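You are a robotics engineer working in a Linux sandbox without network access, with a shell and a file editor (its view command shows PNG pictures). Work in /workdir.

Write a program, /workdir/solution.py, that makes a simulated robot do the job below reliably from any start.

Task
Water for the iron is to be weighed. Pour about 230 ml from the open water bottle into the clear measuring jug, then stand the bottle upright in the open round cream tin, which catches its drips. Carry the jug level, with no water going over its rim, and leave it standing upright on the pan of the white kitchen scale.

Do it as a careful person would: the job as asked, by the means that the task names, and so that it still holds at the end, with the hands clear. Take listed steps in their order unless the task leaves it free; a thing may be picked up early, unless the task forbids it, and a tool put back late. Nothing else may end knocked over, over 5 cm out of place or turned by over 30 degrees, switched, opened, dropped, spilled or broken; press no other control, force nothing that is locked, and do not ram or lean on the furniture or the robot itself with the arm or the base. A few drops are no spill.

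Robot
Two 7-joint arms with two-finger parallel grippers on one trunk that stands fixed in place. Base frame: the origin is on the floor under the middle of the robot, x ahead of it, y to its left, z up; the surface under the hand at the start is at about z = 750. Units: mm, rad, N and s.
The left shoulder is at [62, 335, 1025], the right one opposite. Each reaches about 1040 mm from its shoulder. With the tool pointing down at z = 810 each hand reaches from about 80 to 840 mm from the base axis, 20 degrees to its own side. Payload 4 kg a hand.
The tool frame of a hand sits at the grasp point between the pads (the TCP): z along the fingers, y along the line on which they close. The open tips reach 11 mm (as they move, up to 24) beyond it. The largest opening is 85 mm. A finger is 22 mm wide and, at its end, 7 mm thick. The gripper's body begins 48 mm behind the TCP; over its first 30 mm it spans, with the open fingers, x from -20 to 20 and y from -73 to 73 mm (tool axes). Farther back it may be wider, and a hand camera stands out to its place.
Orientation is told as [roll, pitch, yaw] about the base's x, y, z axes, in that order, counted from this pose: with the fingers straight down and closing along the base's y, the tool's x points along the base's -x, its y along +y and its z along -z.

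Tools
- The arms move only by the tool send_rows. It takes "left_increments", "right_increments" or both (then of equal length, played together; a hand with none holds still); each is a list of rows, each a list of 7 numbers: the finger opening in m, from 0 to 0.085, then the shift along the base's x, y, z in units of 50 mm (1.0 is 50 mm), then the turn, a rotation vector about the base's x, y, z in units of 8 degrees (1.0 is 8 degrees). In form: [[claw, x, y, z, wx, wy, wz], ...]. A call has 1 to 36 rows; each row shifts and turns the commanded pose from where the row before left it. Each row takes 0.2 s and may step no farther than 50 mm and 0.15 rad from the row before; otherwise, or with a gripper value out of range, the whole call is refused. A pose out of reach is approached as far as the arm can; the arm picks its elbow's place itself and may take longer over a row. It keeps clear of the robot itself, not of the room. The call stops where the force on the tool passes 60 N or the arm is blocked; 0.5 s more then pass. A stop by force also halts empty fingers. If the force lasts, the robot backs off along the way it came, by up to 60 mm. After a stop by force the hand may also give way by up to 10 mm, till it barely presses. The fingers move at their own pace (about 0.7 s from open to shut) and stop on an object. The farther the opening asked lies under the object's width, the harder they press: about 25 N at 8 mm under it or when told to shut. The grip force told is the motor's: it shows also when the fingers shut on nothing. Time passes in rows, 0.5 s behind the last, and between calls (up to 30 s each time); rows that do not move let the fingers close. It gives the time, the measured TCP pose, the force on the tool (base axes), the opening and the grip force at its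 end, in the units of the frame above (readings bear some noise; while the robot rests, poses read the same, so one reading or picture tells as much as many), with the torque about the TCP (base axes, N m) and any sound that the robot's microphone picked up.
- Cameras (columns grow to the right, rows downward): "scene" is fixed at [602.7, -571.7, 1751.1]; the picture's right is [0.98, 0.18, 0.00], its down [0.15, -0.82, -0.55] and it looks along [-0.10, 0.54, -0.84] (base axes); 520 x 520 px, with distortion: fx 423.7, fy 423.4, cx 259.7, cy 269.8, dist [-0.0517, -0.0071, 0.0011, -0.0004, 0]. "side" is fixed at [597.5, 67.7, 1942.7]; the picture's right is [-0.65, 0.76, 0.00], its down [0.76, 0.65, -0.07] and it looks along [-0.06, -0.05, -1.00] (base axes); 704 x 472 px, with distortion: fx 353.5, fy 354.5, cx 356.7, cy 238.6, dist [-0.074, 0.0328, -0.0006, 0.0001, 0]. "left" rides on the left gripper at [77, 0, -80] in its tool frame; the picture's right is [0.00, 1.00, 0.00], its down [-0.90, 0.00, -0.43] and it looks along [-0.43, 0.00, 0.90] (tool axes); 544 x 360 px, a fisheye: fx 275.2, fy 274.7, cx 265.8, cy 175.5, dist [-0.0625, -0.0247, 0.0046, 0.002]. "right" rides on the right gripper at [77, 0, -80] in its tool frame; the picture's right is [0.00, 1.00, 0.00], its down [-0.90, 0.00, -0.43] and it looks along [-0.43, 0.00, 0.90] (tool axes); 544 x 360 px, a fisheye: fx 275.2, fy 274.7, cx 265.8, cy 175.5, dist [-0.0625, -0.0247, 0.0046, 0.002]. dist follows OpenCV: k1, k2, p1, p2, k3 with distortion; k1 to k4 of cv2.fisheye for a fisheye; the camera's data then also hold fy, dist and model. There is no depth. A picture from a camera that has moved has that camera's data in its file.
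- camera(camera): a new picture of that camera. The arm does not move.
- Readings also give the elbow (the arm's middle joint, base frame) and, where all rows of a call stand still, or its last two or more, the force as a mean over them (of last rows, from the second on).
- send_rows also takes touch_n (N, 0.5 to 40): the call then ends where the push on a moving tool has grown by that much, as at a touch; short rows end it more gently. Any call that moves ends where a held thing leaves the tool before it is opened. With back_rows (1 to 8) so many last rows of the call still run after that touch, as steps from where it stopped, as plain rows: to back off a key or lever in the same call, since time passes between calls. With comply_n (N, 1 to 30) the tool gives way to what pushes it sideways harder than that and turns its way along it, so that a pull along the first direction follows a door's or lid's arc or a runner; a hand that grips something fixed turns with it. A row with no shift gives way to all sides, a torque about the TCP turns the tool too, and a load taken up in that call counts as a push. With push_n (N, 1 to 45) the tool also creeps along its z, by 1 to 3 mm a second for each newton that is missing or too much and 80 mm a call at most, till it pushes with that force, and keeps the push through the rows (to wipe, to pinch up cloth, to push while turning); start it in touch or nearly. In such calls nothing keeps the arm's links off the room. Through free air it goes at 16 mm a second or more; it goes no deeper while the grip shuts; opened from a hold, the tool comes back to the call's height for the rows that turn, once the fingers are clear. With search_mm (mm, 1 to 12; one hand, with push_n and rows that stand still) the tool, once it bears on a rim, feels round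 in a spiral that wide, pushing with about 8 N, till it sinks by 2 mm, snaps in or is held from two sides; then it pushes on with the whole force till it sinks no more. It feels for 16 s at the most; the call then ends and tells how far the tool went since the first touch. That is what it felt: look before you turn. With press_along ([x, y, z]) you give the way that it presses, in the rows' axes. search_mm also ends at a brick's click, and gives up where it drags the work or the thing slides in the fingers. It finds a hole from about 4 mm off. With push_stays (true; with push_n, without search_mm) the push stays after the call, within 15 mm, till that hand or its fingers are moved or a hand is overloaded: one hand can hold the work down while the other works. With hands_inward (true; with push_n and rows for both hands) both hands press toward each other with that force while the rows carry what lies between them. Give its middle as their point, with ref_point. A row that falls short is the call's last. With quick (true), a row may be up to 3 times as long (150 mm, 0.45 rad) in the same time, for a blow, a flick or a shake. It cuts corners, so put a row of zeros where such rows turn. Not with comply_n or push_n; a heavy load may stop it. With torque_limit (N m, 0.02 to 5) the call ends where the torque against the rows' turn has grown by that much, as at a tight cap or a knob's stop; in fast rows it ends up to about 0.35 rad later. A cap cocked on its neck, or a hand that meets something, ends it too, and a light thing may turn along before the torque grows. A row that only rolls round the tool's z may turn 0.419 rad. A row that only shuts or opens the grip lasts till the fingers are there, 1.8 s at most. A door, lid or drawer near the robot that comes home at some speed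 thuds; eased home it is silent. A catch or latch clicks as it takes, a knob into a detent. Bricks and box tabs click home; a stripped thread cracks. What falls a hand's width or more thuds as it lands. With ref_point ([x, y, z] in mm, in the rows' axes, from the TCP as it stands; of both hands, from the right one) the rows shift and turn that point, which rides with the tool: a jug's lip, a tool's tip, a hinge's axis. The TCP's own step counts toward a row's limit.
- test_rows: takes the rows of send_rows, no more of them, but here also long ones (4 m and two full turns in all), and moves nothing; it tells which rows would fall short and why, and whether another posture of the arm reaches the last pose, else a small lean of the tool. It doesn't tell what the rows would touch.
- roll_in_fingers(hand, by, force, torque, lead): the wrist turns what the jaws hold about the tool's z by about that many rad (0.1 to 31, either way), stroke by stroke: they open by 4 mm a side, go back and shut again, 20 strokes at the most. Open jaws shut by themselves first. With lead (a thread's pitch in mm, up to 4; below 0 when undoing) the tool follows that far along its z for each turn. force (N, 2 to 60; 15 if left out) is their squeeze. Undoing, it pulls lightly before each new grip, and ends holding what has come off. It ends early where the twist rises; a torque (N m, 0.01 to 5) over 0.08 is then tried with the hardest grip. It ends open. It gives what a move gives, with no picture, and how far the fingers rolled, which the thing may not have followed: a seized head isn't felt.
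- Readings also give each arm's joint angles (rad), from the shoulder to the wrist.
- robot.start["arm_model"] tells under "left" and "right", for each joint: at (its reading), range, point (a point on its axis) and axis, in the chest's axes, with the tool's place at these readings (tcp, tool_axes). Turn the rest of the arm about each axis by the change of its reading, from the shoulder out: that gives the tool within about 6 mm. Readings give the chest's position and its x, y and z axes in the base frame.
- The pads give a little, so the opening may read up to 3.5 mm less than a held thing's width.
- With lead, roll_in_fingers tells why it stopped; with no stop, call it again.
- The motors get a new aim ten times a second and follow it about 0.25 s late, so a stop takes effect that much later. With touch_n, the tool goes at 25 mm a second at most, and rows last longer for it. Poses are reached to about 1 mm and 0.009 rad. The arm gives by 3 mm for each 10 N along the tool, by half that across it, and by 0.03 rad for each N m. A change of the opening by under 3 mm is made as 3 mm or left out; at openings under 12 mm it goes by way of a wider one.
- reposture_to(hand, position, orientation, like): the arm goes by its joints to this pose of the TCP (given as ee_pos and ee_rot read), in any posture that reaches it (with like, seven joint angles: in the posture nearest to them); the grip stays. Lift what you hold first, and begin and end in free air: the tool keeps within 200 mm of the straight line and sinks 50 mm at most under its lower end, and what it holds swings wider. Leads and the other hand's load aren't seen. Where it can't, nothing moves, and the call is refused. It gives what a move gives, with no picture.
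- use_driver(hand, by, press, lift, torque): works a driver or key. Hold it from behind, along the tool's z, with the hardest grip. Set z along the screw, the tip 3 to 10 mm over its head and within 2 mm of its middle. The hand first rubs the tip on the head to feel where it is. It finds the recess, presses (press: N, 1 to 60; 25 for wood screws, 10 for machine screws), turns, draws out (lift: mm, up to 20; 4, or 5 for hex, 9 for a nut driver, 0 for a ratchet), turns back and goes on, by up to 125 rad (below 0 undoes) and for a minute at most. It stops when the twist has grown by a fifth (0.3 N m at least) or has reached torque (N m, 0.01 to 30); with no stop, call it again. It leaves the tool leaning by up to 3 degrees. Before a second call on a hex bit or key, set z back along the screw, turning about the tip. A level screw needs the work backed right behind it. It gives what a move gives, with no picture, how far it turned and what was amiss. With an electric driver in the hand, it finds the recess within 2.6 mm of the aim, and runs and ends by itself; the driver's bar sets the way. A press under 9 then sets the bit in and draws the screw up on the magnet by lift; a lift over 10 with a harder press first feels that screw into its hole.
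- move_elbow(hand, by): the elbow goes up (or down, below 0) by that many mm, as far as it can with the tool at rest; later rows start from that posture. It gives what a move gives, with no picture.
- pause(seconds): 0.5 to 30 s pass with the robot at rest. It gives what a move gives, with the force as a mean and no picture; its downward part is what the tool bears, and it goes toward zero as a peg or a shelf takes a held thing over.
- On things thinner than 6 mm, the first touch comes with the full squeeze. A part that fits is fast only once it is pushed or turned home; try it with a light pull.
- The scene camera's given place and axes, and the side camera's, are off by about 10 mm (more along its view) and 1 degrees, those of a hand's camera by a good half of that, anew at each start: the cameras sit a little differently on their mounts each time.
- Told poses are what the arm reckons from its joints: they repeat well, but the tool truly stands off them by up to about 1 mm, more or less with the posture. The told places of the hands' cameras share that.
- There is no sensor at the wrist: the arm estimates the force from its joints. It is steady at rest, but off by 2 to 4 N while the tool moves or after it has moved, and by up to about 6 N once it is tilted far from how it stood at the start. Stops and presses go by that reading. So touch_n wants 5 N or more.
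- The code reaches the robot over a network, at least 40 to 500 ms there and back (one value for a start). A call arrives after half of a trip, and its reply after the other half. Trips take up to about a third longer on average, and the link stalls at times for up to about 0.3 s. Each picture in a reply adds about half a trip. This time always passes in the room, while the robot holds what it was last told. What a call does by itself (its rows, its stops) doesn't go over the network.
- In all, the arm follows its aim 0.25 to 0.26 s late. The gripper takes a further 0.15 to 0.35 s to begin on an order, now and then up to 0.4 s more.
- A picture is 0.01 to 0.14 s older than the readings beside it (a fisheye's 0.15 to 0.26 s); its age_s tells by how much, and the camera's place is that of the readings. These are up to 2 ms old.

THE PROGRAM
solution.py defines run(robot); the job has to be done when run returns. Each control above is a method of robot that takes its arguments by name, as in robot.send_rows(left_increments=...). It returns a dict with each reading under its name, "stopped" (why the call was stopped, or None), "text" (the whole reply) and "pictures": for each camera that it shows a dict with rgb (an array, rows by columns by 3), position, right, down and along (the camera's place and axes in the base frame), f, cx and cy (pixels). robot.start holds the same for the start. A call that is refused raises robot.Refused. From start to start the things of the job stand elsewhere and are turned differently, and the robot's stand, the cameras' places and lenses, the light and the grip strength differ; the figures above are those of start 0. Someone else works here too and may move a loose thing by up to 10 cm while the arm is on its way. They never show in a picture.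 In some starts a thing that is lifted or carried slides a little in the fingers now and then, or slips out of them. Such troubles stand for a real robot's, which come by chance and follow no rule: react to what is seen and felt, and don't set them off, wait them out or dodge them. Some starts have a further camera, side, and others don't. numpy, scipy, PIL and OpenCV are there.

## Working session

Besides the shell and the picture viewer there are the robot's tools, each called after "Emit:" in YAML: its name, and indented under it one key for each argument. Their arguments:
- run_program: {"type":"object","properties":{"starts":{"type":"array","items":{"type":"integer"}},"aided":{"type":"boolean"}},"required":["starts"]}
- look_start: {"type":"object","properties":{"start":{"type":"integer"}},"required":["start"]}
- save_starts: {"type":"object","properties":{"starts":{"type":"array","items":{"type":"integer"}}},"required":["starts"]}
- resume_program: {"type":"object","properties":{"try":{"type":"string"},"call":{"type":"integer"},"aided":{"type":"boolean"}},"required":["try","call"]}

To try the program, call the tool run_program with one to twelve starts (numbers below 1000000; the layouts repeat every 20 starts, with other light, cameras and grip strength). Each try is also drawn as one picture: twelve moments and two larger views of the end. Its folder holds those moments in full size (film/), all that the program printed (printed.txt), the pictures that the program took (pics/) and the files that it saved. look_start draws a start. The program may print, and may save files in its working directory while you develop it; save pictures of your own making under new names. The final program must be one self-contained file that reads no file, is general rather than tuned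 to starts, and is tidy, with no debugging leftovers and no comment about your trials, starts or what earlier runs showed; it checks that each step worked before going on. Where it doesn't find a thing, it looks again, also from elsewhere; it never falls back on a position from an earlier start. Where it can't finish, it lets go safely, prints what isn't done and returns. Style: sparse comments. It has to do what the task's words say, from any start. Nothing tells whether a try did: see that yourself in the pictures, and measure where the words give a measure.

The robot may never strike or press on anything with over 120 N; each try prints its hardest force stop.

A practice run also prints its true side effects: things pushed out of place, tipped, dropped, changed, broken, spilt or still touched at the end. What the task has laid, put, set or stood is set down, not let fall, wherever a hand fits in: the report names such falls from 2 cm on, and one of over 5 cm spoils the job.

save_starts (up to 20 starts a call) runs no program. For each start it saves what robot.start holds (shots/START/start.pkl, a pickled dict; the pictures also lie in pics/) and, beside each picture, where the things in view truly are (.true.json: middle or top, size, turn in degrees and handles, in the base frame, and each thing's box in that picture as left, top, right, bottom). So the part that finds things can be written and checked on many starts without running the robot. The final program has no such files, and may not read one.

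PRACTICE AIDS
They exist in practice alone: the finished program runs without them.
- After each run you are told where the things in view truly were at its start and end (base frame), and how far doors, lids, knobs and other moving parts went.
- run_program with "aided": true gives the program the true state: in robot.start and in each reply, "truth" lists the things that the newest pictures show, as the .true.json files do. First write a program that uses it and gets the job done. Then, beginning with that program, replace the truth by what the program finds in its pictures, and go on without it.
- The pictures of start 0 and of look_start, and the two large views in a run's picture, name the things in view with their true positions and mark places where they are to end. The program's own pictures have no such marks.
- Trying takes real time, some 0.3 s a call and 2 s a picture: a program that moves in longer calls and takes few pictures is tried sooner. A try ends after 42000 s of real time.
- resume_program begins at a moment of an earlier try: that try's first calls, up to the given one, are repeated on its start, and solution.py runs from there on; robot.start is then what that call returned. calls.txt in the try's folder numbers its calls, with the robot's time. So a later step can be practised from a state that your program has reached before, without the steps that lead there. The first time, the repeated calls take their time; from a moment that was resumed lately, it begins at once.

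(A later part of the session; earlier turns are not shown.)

View /workdir/v/a.png

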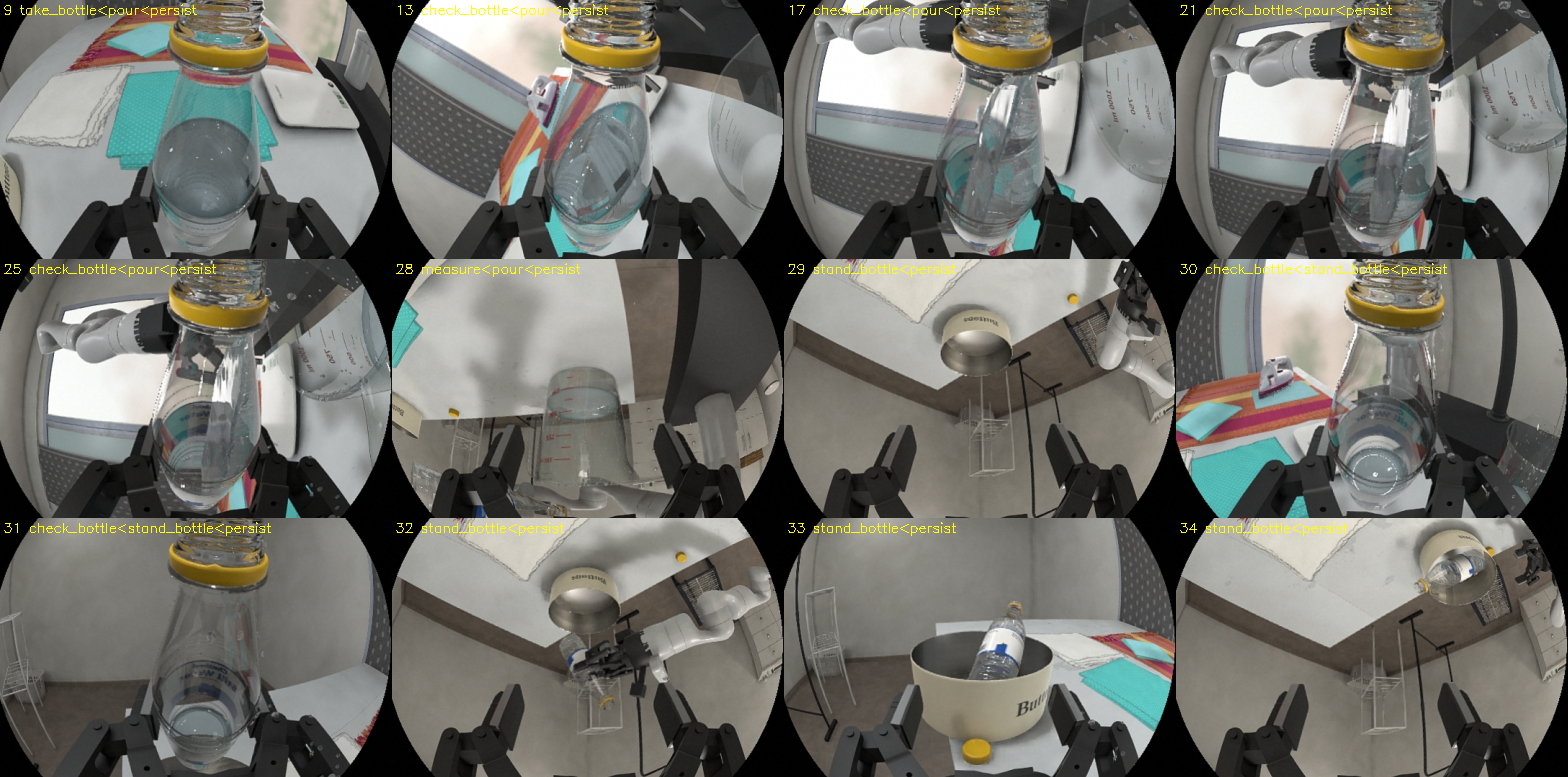

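```bash
cd /workdir/dev; wc -l src/*; cat src/10_geo.py src/20_view.py
```

```text
  137 src/10_geo.py
  182 src/20_view.py
  227 src/30_things.py
   76 src/40_gauge.py
  113 src/50_rig.py
  142 src/55_room.py
  380 src/60_job.py
 1257 total
"""Pour 230 ml from the bottle into the jug, stand the bottle in the tin, put the jug on the scale.

The left hand handles the bottle. The right hand watches the water level, then carries the jug.
Lengths are in mm, in the base frame.
"""
import copy

import cv2
import numpy as np
from scipy.optimize import least_squares
from scipy.spatial.transform import Rotation

TARGET_ML = 230.0
TABLE = 750.0
UP = np.array([0.0, 0.0, 1.0])
POINT_DOWN = np.diag([-1.0, 1.0, -1.0])
CAMERA_IN_TOOL = np.array([77.0, 0.0, -80.0])
OPEN = 85.0
rad = np.radians
norm = np.linalg.norm


class Trouble(Exception):
    """A step did not work. `lost` is the thing that has to be found anew, if any."""

    def __init__(self, words, lost=None):
        super().__init__(words)
        self.lost = lost


# Geometry

def rot(v):
    return cv2.Rodrigues(np.asarray(v, float))[0]


def rotvec(R):
    return Rotation.from_matrix(R).as_rotvec()


def heading(a):
    return np.stack([np.cos(a), np.sin(a), np.zeros_like(a, dtype=float)], -1)


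def bearing(v):
    return float(np.arctan2(v[1], v[0]))


def wrap(a):
    return (a + np.pi) % (2 * np.pi) - np.pi


def at(xy, z):
    return np.array([xy[0], xy[1], z], float)


def downward(yaw, lean=0.0):
    """Fingers down, then leant toward `yaw`; the camera looks toward `yaw`."""
    return rot(UP * yaw) @ rot([0, -lean, 0]) @ POINT_DOWN


def sideways(yaw, dip):
    """Fingers toward `yaw` and `dip` under the level, with the camera on top."""
    return downward(yaw + np.pi, dip - np.pi / 2)


def viewpoint(target, yaw, tilt, distance):
    """The tool pose whose camera sees `target` clear of the fingers, `tilt` off the vertical."""
    R = downward(yaw, tilt - rad(17))
    sight = heading(yaw) * np.sin(tilt) - UP * np.cos(tilt)
    return np.asarray(target, float) - distance * sight - R @ CAMERA_IN_TOOL, R


def between(a, b, step, turn, ease=False):
    """Poses from a (left out) to b, at most `step` mm and `turn` rad apart."""
    shift, spin = b[0] - a[0], rotvec(b[1] @ a[1].T)
    n = max(1, int(np.ceil(max(norm(shift) / step, norm(spin) / turn) * (1.6 if ease else 1))))
    u = np.arange(1, n + 1) / n
    if ease:
        u = (1 - np.cos(np.pi * u)) / 2
    return [(a[0] + shift * k, rot(spin * k) @ a[1]) for k in u]


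class Arm:
    """Kinematics of one arm, used to choose postures that leave room in every joint."""

    def __init__(self, start, hand):
        model = start['arm_model'][hand]
        chest, axes = np.array(start['chest position']), np.array(start['chest axes'])
        self.rest = np.array(model['at'])
        self.low, self.high = np.array(model['range']).T
        self.points = np.array(model['point']) @ axes + chest
        self.axes = np.array(model['axis']) @ axes
        self.tcp = np.array(model['tcp']) @ axes + chest
        self.tool = (np.array(model['tool_axes']) @ axes).T

    def forward(self, q):
        R, t, points, axes = np.eye(3), np.zeros(3), [], []
        for point, axis, angle in zip(self.points, self.axes, q - self.rest):
            points.append(R @ point + t)
            axes.append(R @ axis)
            turn = rot(axis * angle)
            t, R = t + R @ (point - turn @ point), R @ turn
        return R @ self.tcp + t, R @ self.tool, np.array(points), np.array(axes)

    def solve(self, pose, q, steps=40):
        """Joint angles for a pose, starting from q; None if they aren't found."""
        middle, half = (self.low + self.high) / 2, (self.high - self.low) / 2
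        for i in range(steps):
            p, R, points, axes = self.forward(q)
            error = np.r_[(pose[0] - p) / 300, rotvec(pose[1] @ R.T)]
            settling = i < steps / 2
            if not settling and norm(error) < 3e-3:
                return q
            J = np.vstack([np.cross(axes, p - points).T / 300, axes.T])
            inverse = J.T @ np.linalg.inv(J @ J.T + 1e-3 * np.eye(6))
            dq = inverse @ error
            if settling:
                dq -= 0.15 * (np.eye(7) - inverse @ J) @ ((q - middle) / half) ** 5
            q = np.clip(q + dq * min(1, 0.3 / max(np.abs(dq).max(), 1e-9)), self.low + 0.05, self.high - 0.05)
        return None

    def room(self, q):
        return float(np.minimum(q - self.low, self.high - q).min())

    def posture(self, pose, now):
        """A roomy posture for a pose, with the elbow up and the wrist not flipped."""
        swing = -bearing(pose[0] - 310 * pose[1][:, 2] - self.points[1])
        found = []
        for twist in (-1.0, 0.0, 1.0):
            for roll in (-2.0, 0.0, 2.0):
                q = self.solve(pose, np.array([swing, 0.7, 0.0, 1.5, twist, 0.9, roll]))
                if q is not None and abs(q[4]) < 2.0:
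                    elbow = self.forward(q)[2][3, 2]
                    found.append((min(self.room(q), 0.6) + elbow / 600 - 0.02 * np.abs(q - now).sum(), q))
        return max(found, key=lambda f: f[0])[1] if found else None


# Cameras

class View:
    """One picture with its camera. `mount` corrects the camera's told place (shift, turn)."""

    def __init__(self, picture, mount=None):
        self.rgb = np.ascontiguousarray(picture['rgb'])
        self.told_place = np.array(picture['position'], float)
        u, _, v = np.linalg.svd(np.array([picture['right'], picture['down'], picture['along']], float).T)
        self.told_axes = u @ v
        self.focal = np.array([picture['f'], picture.get('fy', picture['f'])], float)
        self.centre = np.array([picture['cx'], picture['cy']], float)
        self.fisheye = picture.get('model') == 'fisheye'
        self.dist = np.r_[picture.get('dist', []), np.zeros(5)][:5]
        self.correct(np.zeros(6) if mount is None else mount)
        self.log = np.log(self.rgb.astype(np.float32) + 20)
        self.clear = self.unblocked()
        self.fields = {}

    def correct(self, mount):
        self.place = self.told_place + self.told_axes @ mount[:3]
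        self.axes = self.told_axes @ rot(mount[3:])

    def lowered(self, by):
        """The same picture, in which what stands `by` over the table seems to stand on it."""
        view = copy.copy(self)
        view.place = self.place - UP * by
        return view

    def blur_for(self, places):
        """A blur that bridges the steps of a coarse search near these places."""
        distance = norm(self.place - at(places[len(places) // 2], TABLE + 140))
        return 1.8 if distance > 260 else 2.8 if distance > 170 else 4.5

    def unblocked(self):
        """The part of the picture that is neither the fisheye's border nor the open fingers."""
        if not self.fisheye:
            return np.ones(self.rgb.shape[:2], np.uint8)
        mask = np.zeros(self.rgb.shape[:2], np.uint8)
        cv2.circle(mask, tuple(int(c) for c in self.centre), int(0.93 * self.focal[0]), 1, -1)
        half = np.array([[.3, .55], [.22, .4], [.25, .12], [.47, .12], [.72, .32], [2, .35], [2, 2]])
        outline = np.vstack([half, half[::-1] * [-1, 1]])
        cv2.fillPoly(mask, [np.int32(outline * self.focal + self.centre)], 0)
        mask[:2] = mask[-2:] = 0
        return mask

    def project(self, points):
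        c, k = (points - self.place) @ self.axes, self.dist
        if self.fisheye:
            r = np.hypot(c[..., 0], c[..., 1]) + 1e-9
            t = np.minimum(np.arctan2(r, c[..., 2]), 1.5)
            s = t * t
            d = c[..., :2] * (t * (1 + s * (k[0] + s * (k[1] + s * (k[2] + s * k[3])))) / r)[..., None]
        else:
            x, y = (np.clip(c[..., i] / np.maximum(c[..., 2], 1e-3), -1.6, 1.6) for i in (0, 1))
            s = x * x + y * y
            g = 1 + s * (k[0] + s * (k[1] + s * k[4]))
            d = np.stack([x * g + 2 * k[2] * x * y + k[3] * (s + 2 * x * x),
                          y * g + 2 * k[3] * x * y + k[2] * (s + 2 * y * y)], -1)
        return d * self.focal + self.centre

    def sample(self, image, points):
        return pick(image, self.project(points))

    def edges(self, blur):
        """Edge strength and direction (as a doubled angle), evened out for contrast."""
        if blur not in self.fields:
            if 'tensor' not in self.fields:
                smooth = cv2.GaussianBlur(self.log.mean(2), (0, 0), 0.7)
                gx, gy = (cv2.Scharr(smooth, cv2.CV_32F, i, 1 - i, scale=1 / 32) for i in (1, 0))
                energy = gx * gx + gy * gy
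                noise = np.percentile(energy[self.clear > 0], 25)
                level = cv2.GaussianBlur(energy, (0, 0), 2.5) + 8 * noise + 0.002 ** 2
                self.fields['tensor'] = np.dstack([gx * gx - gy * gy, 2 * gx * gy]) / level[..., None]
            self.fields[blur] = cv2.GaussianBlur(self.fields['tensor'], (0, 0), blur) * self.clear[..., None]
        return self.fields[blur]

    def support(self, points, tangents, blur=0.8):
        """For each point of a model's curve, how well an edge of the picture runs along it."""
        uv = self.project(points)
        d = self.project(points + tangents) - uv
        du, dv = d[..., 0], d[..., 1]
        field = pick(self.edges(blur), uv)
        return (field[..., 0] * (dv * dv - du * du) - field[..., 1] * 2 * du * dv) / (du * du + dv * dv + 1e-9)


def pick(image, uv):
    """The image's values at pixel places of any shape; zero outside it."""
    flat = uv.reshape(-1, 2).astype(np.float32)
    padded = np.zeros((-(-len(flat) // 512) * 512, 2), np.float32)
    padded[:len(flat)] = flat
    values = cv2.remap(image, padded.reshape(-1, 512, 2), None, cv2.INTER_LINEAR)
    return values.reshape(len(padded), -1)[:len(flat)].reshape(uv.shape[:-1] + image.shape[2:])


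def grid(box, step, z):
    x, y = np.meshgrid(np.arange(box[0], box[1] + 1e-6, step), np.arange(box[2], box[3] + 1e-6, step))
    return np.stack([x, y, np.full(x.shape, float(z))], -1)


def table_matches(views, reach):
    """Patches of the table top that are seen in two views: (view, view, ray, ray)."""
    step, half = 2.0, 11
    plane = grid((200, 1100, -700, 400), step, TABLE + 3)
    margin = half + reach
    maps = []
    for view in views:
        sight = plane - view.place
        distance = norm(sight, axis=-1)
        valid = (view.sample(view.clear, plane) > 0) & (-sight[..., 2] > 0.4 * distance) & (distance < 750)
        valid = cv2.erode(np.uint8(valid), np.ones((2 * half + 3,) * 2, np.uint8))
        valid[:margin] = valid[-margin:] = 0
        valid[:, :margin] = valid[:, -margin:] = 0
        maps.append((cv2.GaussianBlur(view.sample(view.log, plane), (0, 0), 1.0), valid))
    matches = []
    for a, (image, valid) in enumerate(maps):
        corner = cv2.cornerMinEigenVal(image.mean(2), 15) + cv2.cornerMinEigenVal(image[..., 0], 15)
        for y, x in np.argwhere((corner == cv2.dilate(corner, np.ones((13, 13)))) & (valid > 0) & (corner > 2e-5)):
            patch = image[y - half:y + half + 1, x - half:x + half + 1]
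            for b, (other, other_valid) in enumerate(maps):
                if b == a or not other_valid[y, x]:
                    continue
                window = other[y - margin:y + margin + 1, x - margin:x + margin + 1]
                peak = sharp_peak(cv2.matchTemplate(window, patch, cv2.TM_CCOEFF_NORMED))
                if peak is not None:
                    twin = plane[y, x] + step * np.r_[peak - reach, 0]
                    matches.append((a, b, (plane[y, x] - views[a].place) @ views[a].axes,
                                    (twin - views[b].place) @ views[b].axes))
    return matches


def sharp_peak(score):
    i, j = np.unravel_index(score.argmax(), score.shape)
    if score[i, j] < 0.88 or not (0 < i < score.shape[0] - 1 and 0 < j < score.shape[1] - 1):
        return None
    w = score[i - 1:i + 2, j - 1:j + 2].astype(float)
    cross = (w[0, 2] + w[2, 0] - w[2, 2] - w[0, 0]) / 4
    curve = np.array([[2 * w[1, 1] - w[1, 0] - w[1, 2], cross], [cross, 2 * w[1, 1] - w[0, 1] - w[2, 1]]])
    if np.linalg.eigvalsh(curve)[0] < 0.004:
        return None
    shift = np.linalg.solve(curve, [(w[1, 2] - w[1, 0]) / 2, (w[2, 1] - w[0, 1]) / 2])
    return np.array([j, i]) + shift if np.abs(shift).max() <= 1 else None


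def calibrate(shots):
    """How the hand cameras sit on their mounts, from (hand, view) pairs that show the table."""
    views = [view for _, view in shots]
    spread = np.tile([5, 5, 5, .008, .008, .008], 2)

    def mounts(x):
        found = dict(zip(('left', 'right'), (x[:12] * spread).reshape(2, 6)))
        for hand, view in shots:
            view.correct(found[hand])
        return found

    def gaps(x):
        mounts(x)
        places, axes = np.array([v.place for v in views]), np.array([v.axes for v in views])
        hits, slopes = [], []
        for index, rays in ((first, first_rays), (second, second_rays)):
            d = np.einsum('nij,nj->ni', axes[index], rays)
            slopes.append(d[:, :2] / d[:, 2:])
            hits.append(places[index, :2] + slopes[-1] * (TABLE + 3 + 2 * x[12] - places[index, 2:]))
        e, parallax = hits[0] - hits[1], slopes[0] - slopes[1]
        size = norm(parallax, axis=1) + 1e-6
        along = (e * parallax).sum(1) / size
        across = (e[:, 0] * parallax[:, 1] - e[:, 1] * parallax[:, 0]) / size
        return np.c_[along / np.hypot(0.8, 2.5 * size), across / 0.8]

    x = np.zeros(13)
    for reach, widths in ((14, (8, 4, 2)), (7, (1.5, 1.0))):
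        matches = table_matches(views, reach)
        if len(matches) < 40:
            return None
        first, second, first_rays, second_rays = (np.array(column) for column in zip(*matches))
        for width in np.repeat(widths, 3):
            e = (gaps(x) / width) ** 2
            weight = 0.5 / (1 + np.c_[e.sum(1), e[:, 1] + np.minimum(0.1 * e[:, 0], 1)])
            x = least_squares(lambda v: np.r_[(gaps(v) * weight).ravel(), v], x, max_nfev=4).x
    return mounts(x) if (norm(gaps(x), axis=1) < 1.5).sum() >= 40 else None
```

```bash
cd /workdir/dev; cat src/30_things.py src/40_gauge.py
```

```text
# The things: their shapes, and finding them in pictures

JUG_HEIGHT, JUG_RIM, JUG_BASE, JUG_WALL, JUG_FLOOR = 145.0, 60.0, 48.5, 2.2, 3.5
TIN_HEIGHT, TIN_RADIUS, TIN_FLOOR = 85.0, 98.0, 4.0
BOTTLE_HEIGHT, BOTTLE_RADIUS, RING_HEIGHT, RING_RADIUS = 213.0, 32.0, 200.0, 15.4
SCALE_HEIGHT, PAN_OFFSET, BUTTON = 18.0, 18.0, np.array([-86.0, -55.0, 19.0])
WORKSPACE = (190, 1130, -380, 420)


def jug_radius(height):
    return JUG_BASE + (JUG_RIM - JUG_BASE) * height / JUG_HEIGHT


def arc(radius, z, n, start=0.0, end=2 * np.pi, centre=(0, 0)):
    """A curve is an array of rows [point, tangent]."""
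    a = start + (np.arange(n) + 0.5) / n * (end - start)
    return np.hstack([radius * heading(a) + at(centre, z), heading(a + np.pi / 2)])


def line(a, b, n):
    a, b = np.array(a, float), np.array(b, float)
    u = (np.arange(n)[:, None] + 0.5) / n
    return np.hstack([a + (b - a) * u, np.tile((b - a) / norm(b - a), (n, 1))])


def mirrored(*curves):
    half = np.vstack(curves)
    return np.vstack([half, half * [1, -1, 1, 1, -1, 1]])


def placed(curve, places):
    """A curve put on the table at each of the places [x, y, yaw]."""
    c, s = np.cos(places[:, 2:]), np.sin(places[:, 2:])
    x, y, z, u, v, w = curve.T
    points = np.stack([places[:, :1] + c * x - s * y, places[:, 1:2] + s * x + c * y, TABLE + z + 0 * c], -1)
    return points, np.stack([c * u - s * v, s * u + c * v, w + 0 * c], -1)


def flanks(view, places, heights, radii):
    """The two outlines of an upright cone as the camera sees them."""
    toward = view.place[:2] - places[:, :2]
    slope = (radii[-1] - radii[0]) / (heights[-1] - heights[0])
    at_camera = radii[0] + slope * (view.place[2] - TABLE - heights[0])
    spread = np.arccos(np.clip(at_camera / norm(toward, axis=1), -1, 1))
    angles = np.arctan2(toward[:, 1], toward[:, 0])[:, None] + spread[:, None] * [-1, 1]
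    outward = np.repeat(heading(angles), len(heights), 1)
    points = (places * [1, 1, 0])[:, None] + outward * np.tile(radii, 2)[:, None] \
        + UP * (TABLE + np.tile(heights, 2))[:, None]
    return points, UP + slope * outward


def peaks(score, count, apart):
    top = (score == cv2.dilate(score, np.ones((2 * apart + 1,) * 2))) & (score > 0)
    return sorted(map(tuple, np.argwhere(top)), key=lambda i: -score[i])[:count]


def climb(score, x, steps):
    """The nearest top of a function that rates many rows at once."""
    x, steps = np.array(x, float), np.array(steps, float)
    free = np.flatnonzero(steps)
    pattern = np.zeros((3 ** len(free), len(x)))
    pattern[:, free] = np.stack(np.meshgrid(*[[0, -1, 1]] * len(free)), -1).reshape(-1, len(free))
    for scale in (1, 0.5, 0.25, 0.1):
        for _ in range(8):
            best = score(x + pattern * steps * scale).argmax()
            if best == 0:
                break
            x = x + pattern[best] * steps * scale
    return x


class Thing:
    """Something that stands on the table at a place [x, y, yaw]."""
    name, enough, turns = '', 0.0, False
    posts = ()  # upright cylinders that enclose it: (offset along the yaw, radius, height)

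    def curves(self, view, places, rough):
        raise NotImplementedError

    def rate(self, view, places, rough):
        points, tangents = (np.concatenate(part, 1) for part in zip(*self.curves(view, places, rough)))
        return view.support(points, tangents, view.blur_for(places) if rough else 0.7).mean(1)

    def score(self, views, places, rough=False):
        return sum(self.rate(view, places, rough) for view in views)

    def guesses(self, views, box):
        cells = grid(box, 4.0, 0)
        score = np.array([self.score(views, row, True) for row in cells])
        return [cells[i] for i in peaks(score, 5, 3)]

    def refine(self, views, place):
        steps = np.array([2.0, 2.0, 0.03 * self.turns])
        place = climb(lambda x: self.score(views, x, True), place, steps)
        return climb(lambda x: self.score(views, x), place, steps / 2)

    def shown(self, view, place):
        points = np.concatenate([part[0] for part in self.curves(view, place[None], False)], 1)
        return float(view.sample(view.clear, points).mean())

    def quality(self, views, place):
        """The evidence for the thing at this place, over the part of it that is in sight."""
        return float(self.score(views, place[None])[0]) / max(sum(self.shown(v, place) for v in views), 0.6)

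    def find(self, views, near=None, reach=140):
        box = WORKSPACE if near is None else (near[0] - reach, near[0] + reach, near[1] - reach, near[1] + reach)
        guesses = self.guesses(views, box) + ([] if near is None else [near])
        found = [self.refine(views, guess) for guess in guesses]
        if not found:
            return None
        best = max(found, key=lambda place: self.score(views, place[None])[0])
        return best if self.quality(views, best) >= self.enough else None


class Tin(Thing):
    name, enough = 'tin', 0.2
    posts = ((0, TIN_RADIUS, TIN_HEIGHT),)
    rim = arc(TIN_RADIUS - 0.7, TIN_HEIGHT, 72)
    foot = arc(TIN_RADIUS - 1.5, 2.0, 36)

    def curves(self, view, places, rough):
        return [placed(self.rim[::2 if rough else 1], places), placed(self.foot[::2 if rough else 1], places),
                flanks(view, places, np.linspace(10, 75, 4), np.full(4, TIN_RADIUS - 0.7))]


class Jug(Thing):
    """The place is that of the jug's axis, and the yaw points to its handle."""
    name, enough, turns = 'jug', 0.1, True
    posts = ((0, JUG_RIM, JUG_HEIGHT), (-28, 42, JUG_HEIGHT), (70, 14, 138), (91, 14, 138))
    rim = arc(JUG_RIM - 1, JUG_HEIGHT, 36)
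    foot = arc(JUG_BASE - 1, 2.0, 24)
    outline = mirrored(arc(JUG_RIM - 1, JUG_HEIGHT, 26, 0, rad(143)), arc(JUG_BASE - 1, 2.0, 16, 0, np.pi),
                       line((-47.5, 35.5, 145), (-67, 8, 144), 8), line((62, 10, 135), (98, 10, 133), 5),
                       line((98, 10, 125), (96, 10, 35), 6), line((103, -9, 122), (103, 0, 122), 1))

    def curves(self, view, places, rough):
        heights = np.linspace(12, 135, 5 if rough else 12)
        sides = flanks(view, places, heights, jug_radius(heights) - 0.8)
        if rough:
            return [placed(self.rim, places), placed(self.foot, places), sides]
        return [placed(self.outline, places), sides]

    def refine(self, views, place):
        place = climb(lambda x: self.score(views, x, True), place, [2, 2, 0])
        turned = np.array([[place[0], place[1], yaw] for yaw in rad(np.arange(0, 360, 2.0))])
        return climb(lambda x: self.score(views, x), turned[self.score(views, turned).argmax()], [1, 1, 0.02])


class Scale(Thing):
    """The yaw points away from the display."""
    name, enough, turns = 'scale', 0.2, True
    posts = ((-45, 108, SCALE_HEIGHT + 3), (45, 108, SCALE_HEIGHT + 3))
    outline = mirrored(line((-92, 85, 17), (92, 85, 17), 14), line((110, 0, 17), (110, 67, 17), 5),
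                       line((-110, 0, 17), (-110, 67, 17), 5), arc(18, 17, 2, 0, np.pi / 2, (92, 67)),
                       arc(18, 17, 2, np.pi / 2, np.pi, (-92, 67)), line((-97, 0, 18), (-97, 29, 18), 4),
                       line((-75, 0, 18), (-75, 29, 18), 4), line((-97, 29, 18), (-75, 29, 18), 3))
    outline = np.vstack([outline, arc(8.5, 20, 12, centre=BUTTON)])

    def curves(self, view, places, rough):
        return [placed(self.outline, places)]

    def guesses(self, views, box):
        cells = grid(np.add(box, [-100, 100, -100, 100]), 2.5, TABLE + BUTTON[2])
        dark = 0
        for view in views:
            grey = view.sample(view.log.mean(2), cells)
            around = cv2.morphologyEx(grey, cv2.MORPH_CLOSE, cv2.getStructuringElement(cv2.MORPH_ELLIPSE, (11, 11)))
            dark = dark + cv2.GaussianBlur(around - grey, (0, 0), 2) * view.sample(view.clear, cells)
        yaws = rad(np.arange(0, 360, 1.5))
        found = []
        for i in peaks(dark, 80, 3):
            places = cells[i] - BUTTON[0] * heading(yaws) - BUTTON[1] * heading(yaws + np.pi / 2)
            places[:, 2] = yaws
            score = self.score(views, places, True)
            found.append((score.max(), places[score.argmax()]))
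        return [place for _, place in sorted(found, key=lambda f: -f[0])[:4]]


def yellowness(view, blur):
    key = ('yellow', blur)
    if key not in view.fields:
        r, g, b = np.moveaxis(view.log, 2, 0)
        yellow = np.clip((g - b - np.maximum(g - r, 0) - 0.5 * np.maximum(r - g - 0.25, 0) - 0.15) / 0.6, 0, 1)
        view.fields[key] = cv2.GaussianBlur(yellow, (0, 0), blur)
    return view.fields[key]


def ring_contrast(view, centres, axis, blur):
    """How much yellower the neck ring is than its surroundings, were it at these centres."""
    sight = view.place - centres
    front = sight - np.outer(sight @ axis, axis)
    distance = norm(front, axis=1)
    front /= distance[:, None]
    edge = np.arccos(np.minimum(RING_RADIUS / distance, 0.3))[:, None]
    gap = np.clip(norm(sight, axis=1) * 1.6 * blur / view.focal[0], 0.6, 4.0)[:, None]

    def yellow(angles, radius, rise):
        outward = np.cos(angles)[..., None] * front[:, None] + np.sin(angles)[..., None] * np.cross(axis, front)[:, None]
        points = centres[:, None] + outward * radius[..., None] + axis * rise[..., None]
        return view.sample(yellowness(view, blur), points).mean(1)

    inside, wall = np.minimum(gap, 2.5), np.full_like(gap, RING_RADIUS)
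    near, ends = edge * np.linspace(-0.9, 0.9, 13), edge * [-1, 1]
    lower = yellow(near, wall, inside - 2.5) - yellow(near, wall + 0.5 * gap, -gap - 2.5)
    sides = yellow(ends, wall - np.minimum(gap, 1.2), 0 * gap) - yellow(ends, wall + gap, 0 * gap)
    return 0.65 * lower + 0.35 * sides


class Bottle(Thing):
    name, enough = 'bottle', 0.25
    posts = ((0, BOTTLE_RADIUS, 150), (0, 24, 180), (0, 17, BOTTLE_HEIGHT))

    def curves(self, view, places, rough):
        shoulder = np.linspace(140, 185, 4)
        return [flanks(view, places, np.linspace(20, 115, 6), np.full(6, BOTTLE_RADIUS - 0.7)),
                flanks(view, places, shoulder, np.interp(shoulder, [140, 185], [28.5, 14.5])),
                placed(arc(RING_RADIUS, RING_HEIGHT, 8), places)]

    def rate(self, view, places, rough):
        centres = places * [1, 1, 0] + UP * (TABLE + RING_HEIGHT)
        blur = view.blur_for(places) if rough else 0.7
        return ring_contrast(view, centres, UP, blur) + 0.5 * super().rate(view, places, rough)


JUG, BOTTLE, TIN, SCALE = Jug(), Bottle(), Tin(), Scale()



MENISCUS = 1.0


def ring_in_hand(view, pose, ring):
    """The held bottle's neck ring in tool axes, looked for around `ring`; None if it isn't seen."""
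    p, R = pose
    axis = ring / norm(ring)
    frame = np.array([axis, [0, 1, 0], np.cross(axis, [0, 1, 0])])
    offsets = np.stack(np.meshgrid(np.arange(-36, 12, 2), np.arange(-8, 9, 2), np.arange(-20, 21, 2)), -1)

    def contrast(rings, blur):
        return ring_contrast(view, p + rings @ R.T, R @ axis, blur)

    rings = ring + offsets.reshape(-1, 3) @ frame
    ring = climb(lambda x: contrast(x, 4.5), rings[contrast(rings, 4.5).argmax()], [1, 1, 1])
    ring = climb(lambda x: contrast(x, 1.8), ring, [0.5, 0.5, 0.5])
    return ring if contrast(ring[None], 1.8)[0] > 0.3 else None


class Gauge:
    """Reads the water in the jug from a low view: its wall is unrolled, and the level is a line across it."""
    heights = np.arange(-8, 75, 0.5)

    def __init__(self, view, place, is_empty):
        self.place = climb(lambda x: self.outline(view, x), place, [1, 1, 0])
        toward = bearing(view.place - at(self.place, 0))
        angles = toward + rad(np.r_[np.linspace(-54, 54, 48), np.linspace(114, 246, 48)])
        radii = jug_radius(self.heights) - JUG_WALL
        self.wall = at(self.place, TABLE) + radii[:, None, None] * heading(angles) + self.heights[:, None, None] * UP
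        self.check(view)
        self.dark = 0
        self.empty = view.sample(view.log, self.wall) if is_empty else 0

    @staticmethod
    def outline(view, places):
        toward = bearing(view.place - at(places[0], 0))
        heights = np.linspace(10, 110, 12)
        parts = [placed(arc(JUG_BASE - 1, 2.0, 16, toward - 1.2, toward + 1.2), places * [1, 1, 0]),
                 flanks(view, places, heights, jug_radius(heights) - 0.8)]
        return view.support(*(np.concatenate(part, 1) for part in zip(*parts)), 1.0).mean(1)

    def check(self, view):
        if self.outline(view, self.place[None])[0] < 0.3:
            raise Trouble('the jug is not under the bottle', JUG)

    def steps(self, view):
        """How the blue and the brightness change going up the wall, on its near and its far side."""
        change = view.sample(view.log, self.wall) - self.empty
        kernel = np.array([-1, -2, -3, -3, -2, 0, 2, 3, 3, 2, 1])[:, None] / 11
        blue, bright = (np.tanh(cv2.blur(cv2.filter2D(a, -1, kernel), (5, 1)) / size)
                        for a, size in ((change[..., 2] - change[..., 0], 0.04), (change.mean(2), 0.08)))
        return np.split(blue, 2, 1) + np.split(bright, 2, 1)

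    def top(self, profile, around):
        """The middle of a profile's peak near a height."""
        close = np.abs(self.heights - around) <= 4
        weights = np.maximum(profile[close] - 0.6 * profile[close].max(), 1e-9)
        return np.average(self.heights[close], weights=weights)

    def read(self, view):
        """The water in ml; None while no level is plain to see."""
        self.check(view)
        near_blue, far_blue, near_bright, far_bright = self.steps(view)
        near, far = near_blue.mean(1), 0.5 * (np.abs(far_bright) - far_blue).mean(1)
        self.dark = self.dark - near_bright.mean(1)
        floor = self.top(self.dark, self.heights[np.where(self.heights < 9, self.dark, -np.inf).argmax()])
        both = np.where(self.heights > floor + 4, near + far, -np.inf)
        self.plain = both.max()
        if both.max() < 0.6:
            return None
        level = self.heights[both.argmax()]
        self.parts = floor, self.top(near, level), self.top(far, level)
        depth = (self.top(near, level) + self.top(far, level)) / 2 - floor - MENISCUS
        return np.pi * (jug_radius(JUG_FLOOR + depth / 2) - JUG_WALL) ** 2 * depth / 1000
```

```bash
cd /workdir/dev; cat src/50_rig.py src/55_room.py
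```

```text
# Robot

class Rig:
    """The robot's calls in terms of poses (TCP place, tool axes), with its newest readings."""

    def __init__(self, robot):
        self.robot = robot
        self.state = dict(robot.start)
        self.arms = {hand: Arm(robot.start, hand) for hand in ('left', 'right')}
        self.opening = {'left': OPEN, 'right': OPEN}
        self.mounts = {}

    def call(self, control, **arguments):
        reply = getattr(self.robot, control)(**arguments)
        self.state.update(reply)
        return reply

    def pose(self, hand):
        R = Rotation.from_euler('xyz', self.state[hand + '_ee_rot']).as_matrix() @ POINT_DOWN
        return np.array(self.state[hand + '_ee_pos'], float), R

    def width(self, hand):
        return self.state[hand + '_grip_width']

    def squeeze(self, hand):
        return self.state[hand + '_grip_force']

    def look(self, camera):
        return View(self.call('camera', camera=camera)['pictures'][camera], self.mounts.get(camera))

    def wait(self, seconds):
        self.call('pause', seconds=float(max(seconds, 0.5)))

    def rows(self, hand, poses):
        rows, (p, R) = [], self.pose(hand)
        for q, S in poses:
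            row = np.r_[self.opening[hand] / 1000, (q - p) / 50, rotvec(S @ R.T) / rad(8)]
            rows.append([float(v) for v in row])
            p, R = q, S
        return rows

    def is_at(self, hand, pose, mm=5.0):
        p, R = self.pose(hand)
        return norm(p - pose[0]) < mm and norm(rotvec(R @ pose[1].T)) < mm / 150

    def reaches(self, hand, poses):
        """Whether the arm can run through these poses from where it stands."""
        try:
            reply = self.robot.test_rows(**{hand + '_increments': self.rows(hand, poses)})
        except self.robot.Refused:
            return False
        return 'every row is in reach' in reply['text']

    def play(self, hand, poses, **options):
        """Run through the poses; returns why the arm stopped early, if it did."""
        rows = self.rows(hand, poses)
        for i in range(0, len(rows), 36):
            stopped = self.call('send_rows', **{hand + '_increments': rows[i:i + 36]}, **options)['stopped']
            if stopped:
                return stopped
        return None

    def through(self, hand, corners, step=40.0, turn=0.13, ease=False):
        legs = zip([self.pose(hand)] + corners, corners)
        self.follow(hand, [pose for a, b in legs for pose in between(a, b, step, turn, ease)])

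    def follow(self, hand, poses):
        stopped = self.play(hand, poses)
        if stopped or not self.is_at(hand, poses[-1], 8):
            raise Trouble(f'the {hand} hand stopped short ({stopped or "out of reach"})')

    def shift(self, hand, by, step=30.0, ease=False):
        p, R = self.pose(hand)
        self.through(hand, [(p + by, R)], step, ease=ease)

    def back_off(self, hand, distance):
        self.shift(hand, -distance * self.pose(hand)[1][:, 2], 25, True)

    def lower(self, hand, height):
        """Let a held thing down until it stands, which should be with the TCP at `height`."""
        for _ in range(8):
            p, R = self.pose(hand)
            levels = [*np.arange(p[2] - 5, height + 12, -5), *np.arange(min(p[2] - 2, height + 12), height - 7, -2)]
            stopped = self.play(hand, [(at(p, z), R) for z in levels], touch_n=5.5)
            reached = self.pose(hand)[0][2]
            if not stopped or reached < height + 3 or p[2] - reached < 3:
                break
        if stopped:
            self.play(hand, [(at(p, reached - 1), R), (at(p, reached - 2), R)])
        return reached - height

    def grip(self, hand, opening):
        self.opening[hand] = float(np.clip(opening, 0, OPEN))
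        self.play(hand, [self.pose(hand)] * 4)

    def reposture(self, hand, pose):
        q = self.arms[hand].posture(pose, np.array(self.state[hand + '_joint angles']))
        if q is None:
            return False
        angles = Rotation.from_matrix(pose[1] @ POINT_DOWN).as_euler('xyz')
        try:
            self.call('reposture_to', hand=hand, position=pose[0].tolist(), orientation=angles.tolist(),
                      like=q.tolist())
        except self.robot.Refused:
            return False
        return self.is_at(hand, pose)

    def travel(self, hand, pose):
        """Bring an empty hand to a pose; both ends have to be high over the table."""
        if self.reaches(hand, [pose]):
            self.play(hand, between(self.pose(hand), pose, 40, 0.13))
        return self.is_at(hand, pose) or self.reposture(hand, pose)


# Keeping clear of things

REST = {'left': (np.array([520.0, 380, 1150]), downward(rad(90), rad(-30))),
        'right': (np.array([430.0, -230, 1130]), downward(rad(130), rad(8)))}


def hand_balls(opening):
    """Balls [x, y, z, radius] in tool axes that enclose a hand, its camera and its wrist."""
    w = opening / 2
    half = [(0, w + 6, 8, 12), (0, w + 6, -10, 12), (0, w + 6, -28, 12), (0, w + 12, -48, 22), (0, w + 12, -70, 22),
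            (-45, 14, -100, 15), (-45, 14, -120, 15), (60, 20, -165, 28)]
    middle = [(85, 0, -92, 22), (0, 0, -110, 42)] + [(0, 0, z, 48) for z in (-160, -210, -260, -310)]
    return np.vstack([half, np.multiply(half, [1, -1, 1, 1]), middle])


def posed(balls, poses):
    return np.vstack([np.c_[p + balls[:, :3] @ R.T, balls[:, 3]] for p, R in poses])


def gap_between(balls, others):
    return (norm(balls[:, None, :3] - others[:, :3], axis=-1) - balls[:, 3:] - others[:, 3]).min()


class Room:
    """Where the things are, and moves that keep clear of them."""

    def __init__(self, rig):
        self.rig = rig
        self.places = {}
        self.floor = {JUG: 0.0, BOTTLE: 0.0, TIN: 0.0, SCALE: 0.0}
        self.held = {'left': None, 'right': None}
        self.load = {'left': np.empty((0, 4)), 'right': np.empty((0, 4))}

    def balls(self, hand, poses):
        return posed(np.vstack([hand_balls(self.rig.opening[hand]), self.load[hand]]), poses)

    def gap(self, hand, poses, ignore=(), other_hand=True):
        """The least distance of a hand and its load from everything else."""
        balls = self.balls(hand, poses)
        x, y, z, r = balls.T
        gaps = [z - r - TABLE - 12, np.hypot(np.maximum(x - 165, 0), np.maximum(z - 900, 0)) - r]
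        for thing, place in self.places.items():
            if thing not in ignore and thing not in self.held.values():
                for offset, radius, height in thing.posts:
                    centre = place + offset * heading(place[2])
                    aside = np.hypot(x - centre[0], y - centre[1]) - radius
                    above = z - TABLE - self.floor[thing] - height
                    gaps.append(np.hypot(np.maximum(aside, 0), np.maximum(above, 0)) - r)
        gap = np.min(gaps)
        if other_hand:
            other = 'left' if hand == 'right' else 'right'
            gap = min(gap, gap_between(balls, self.balls(other, [self.rig.pose(other)])))
        return gap

    def route(self, hand, goal):
        """The lowest clear way to a pose, as its corners; None if there is none."""
        start = self.rig.pose(hand)
        margin = min(25, self.gap(hand, [start]) - 1, self.gap(hand, [goal]) - 1)
        top = max(start[0][2], goal[0][2])
        ways = [[goal]] + [[(at(start[0], top + rise), start[1]), (at(goal[0], top + rise), goal[1]), goal]
                           for rise in range(0, 241, 30)]
        for corners in ways:
            poses = [pose for a, b in zip([start] + corners, corners) for pose in between(a, b, 12, 0.06)]
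            if self.gap(hand, poses) >= margin:
                return corners
        return None

    def can_go(self, hand, goal, onward=()):
        corners = self.route(hand, goal)
        return corners is not None and self.rig.reaches(hand, corners + list(onward))

    def choose(self, hand, options, way):
        """The first option whose way (goal, onward poses) the arm can take, if need be from a fresh posture."""
        for fresh in (False, True):
            if fresh and (self.held[hand] or not self.rest(hand)):
                break
            for option in options:
                if self.can_go(hand, *way(option)):
                    return option
        return None

    def go(self, hand, goal):
        corners = self.route(hand, goal)
        if corners is None:
            raise Trouble(f'the {hand} hand has no clear way')
        pace = (40, 0.13, False) if self.held[hand] is None else (24, 0.09, True)
        self.rig.through(hand, corners, *pace)

    def rest(self, hand):
        """Bring an empty hand high up on its own side, in a roomy posture."""
        p, R = self.rig.pose(hand)
        if p[2] < REST[hand][0][2]:
            self.rig.play(hand, between((p, R), (at(p, REST[hand][0][2]), R), 40, 0.13))
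        return self.rig.pose(hand)[0][2] > TABLE + 300 and self.rig.reposture(hand, REST[hand])

    # Looking

    def vantages(self, hand, thing):
        """Clear poses from which the hand's camera sees the thing, the nearest first."""
        p, R = self.rig.pose(hand)
        target = at(self.places[thing], TABLE + 80)
        far = np.clip((norm((target - self.rig.arms[hand].points[1])[:2]) - 600) / 300, 0, 1)
        tilt, distance = rad(30 + 20 * far), 400 + 140 * far
        poses = [viewpoint(target, yaw, side * tilt, distance) for yaw in rad(np.arange(0, 360, 15)) for side in (1, -1)]
        poses = [pose for pose in poses if pose[0][0] > 260 and self.gap(hand, [pose]) > 50
                 and norm(pose[0] - 310 * pose[1][:, 2] - self.rig.arms[hand].points[1]) < 730]
        return sorted(poses, key=lambda pose: norm(pose[0] - p) + 250 * norm(rotvec(pose[1] @ R.T)))

    def watch(self, hand, thing, seen_from=()):
        """Go where the thing can be seen, away from the places it was seen from."""
        poses = [(p, R) for p, R in self.vantages(hand, thing)
                 if all(norm(p + R @ CAMERA_IN_TOOL - place) > 130 for place in seen_from)]
        pose = self.choose(hand, poses[:10], lambda pose: (pose,)) if poses else None
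        if pose is not None:
            self.go(hand, pose)
        return pose is not None

    def spot(self, thing, views, reach=140):
        return thing.find([view.lowered(self.floor[thing]) for view in views], self.places[thing], reach)

    def confirm(self, thing, views, within=12):
        """Make sure that new views show the thing about where it was, and refine its place."""
        place = self.spot(thing, views)
        if place is None or norm((place - self.places[thing])[:2]) > within:
            raise Trouble(f'the {thing.name} is not where it was', thing)
        self.places[thing] = at(place, self.places[thing][2])

    def search(self, thing):
        """Find a thing anew, from several sides, with the hands that are free."""
        views = []
        for hand in ('left', 'right') if thing in (BOTTLE, TIN) else ('right', 'left'):
            for _ in range(3):
                if self.held[hand] or not self.watch(hand, thing, [view.place for view in views]):
                    break
                views.append(self.rig.look(hand))
                place = self.spot(thing, views, 200) if len(views) > 1 else None
                if place is not None:
                    self.places[thing] = place
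                    return
        raise Trouble(f'the {thing.name} is not to be found standing', thing)
```

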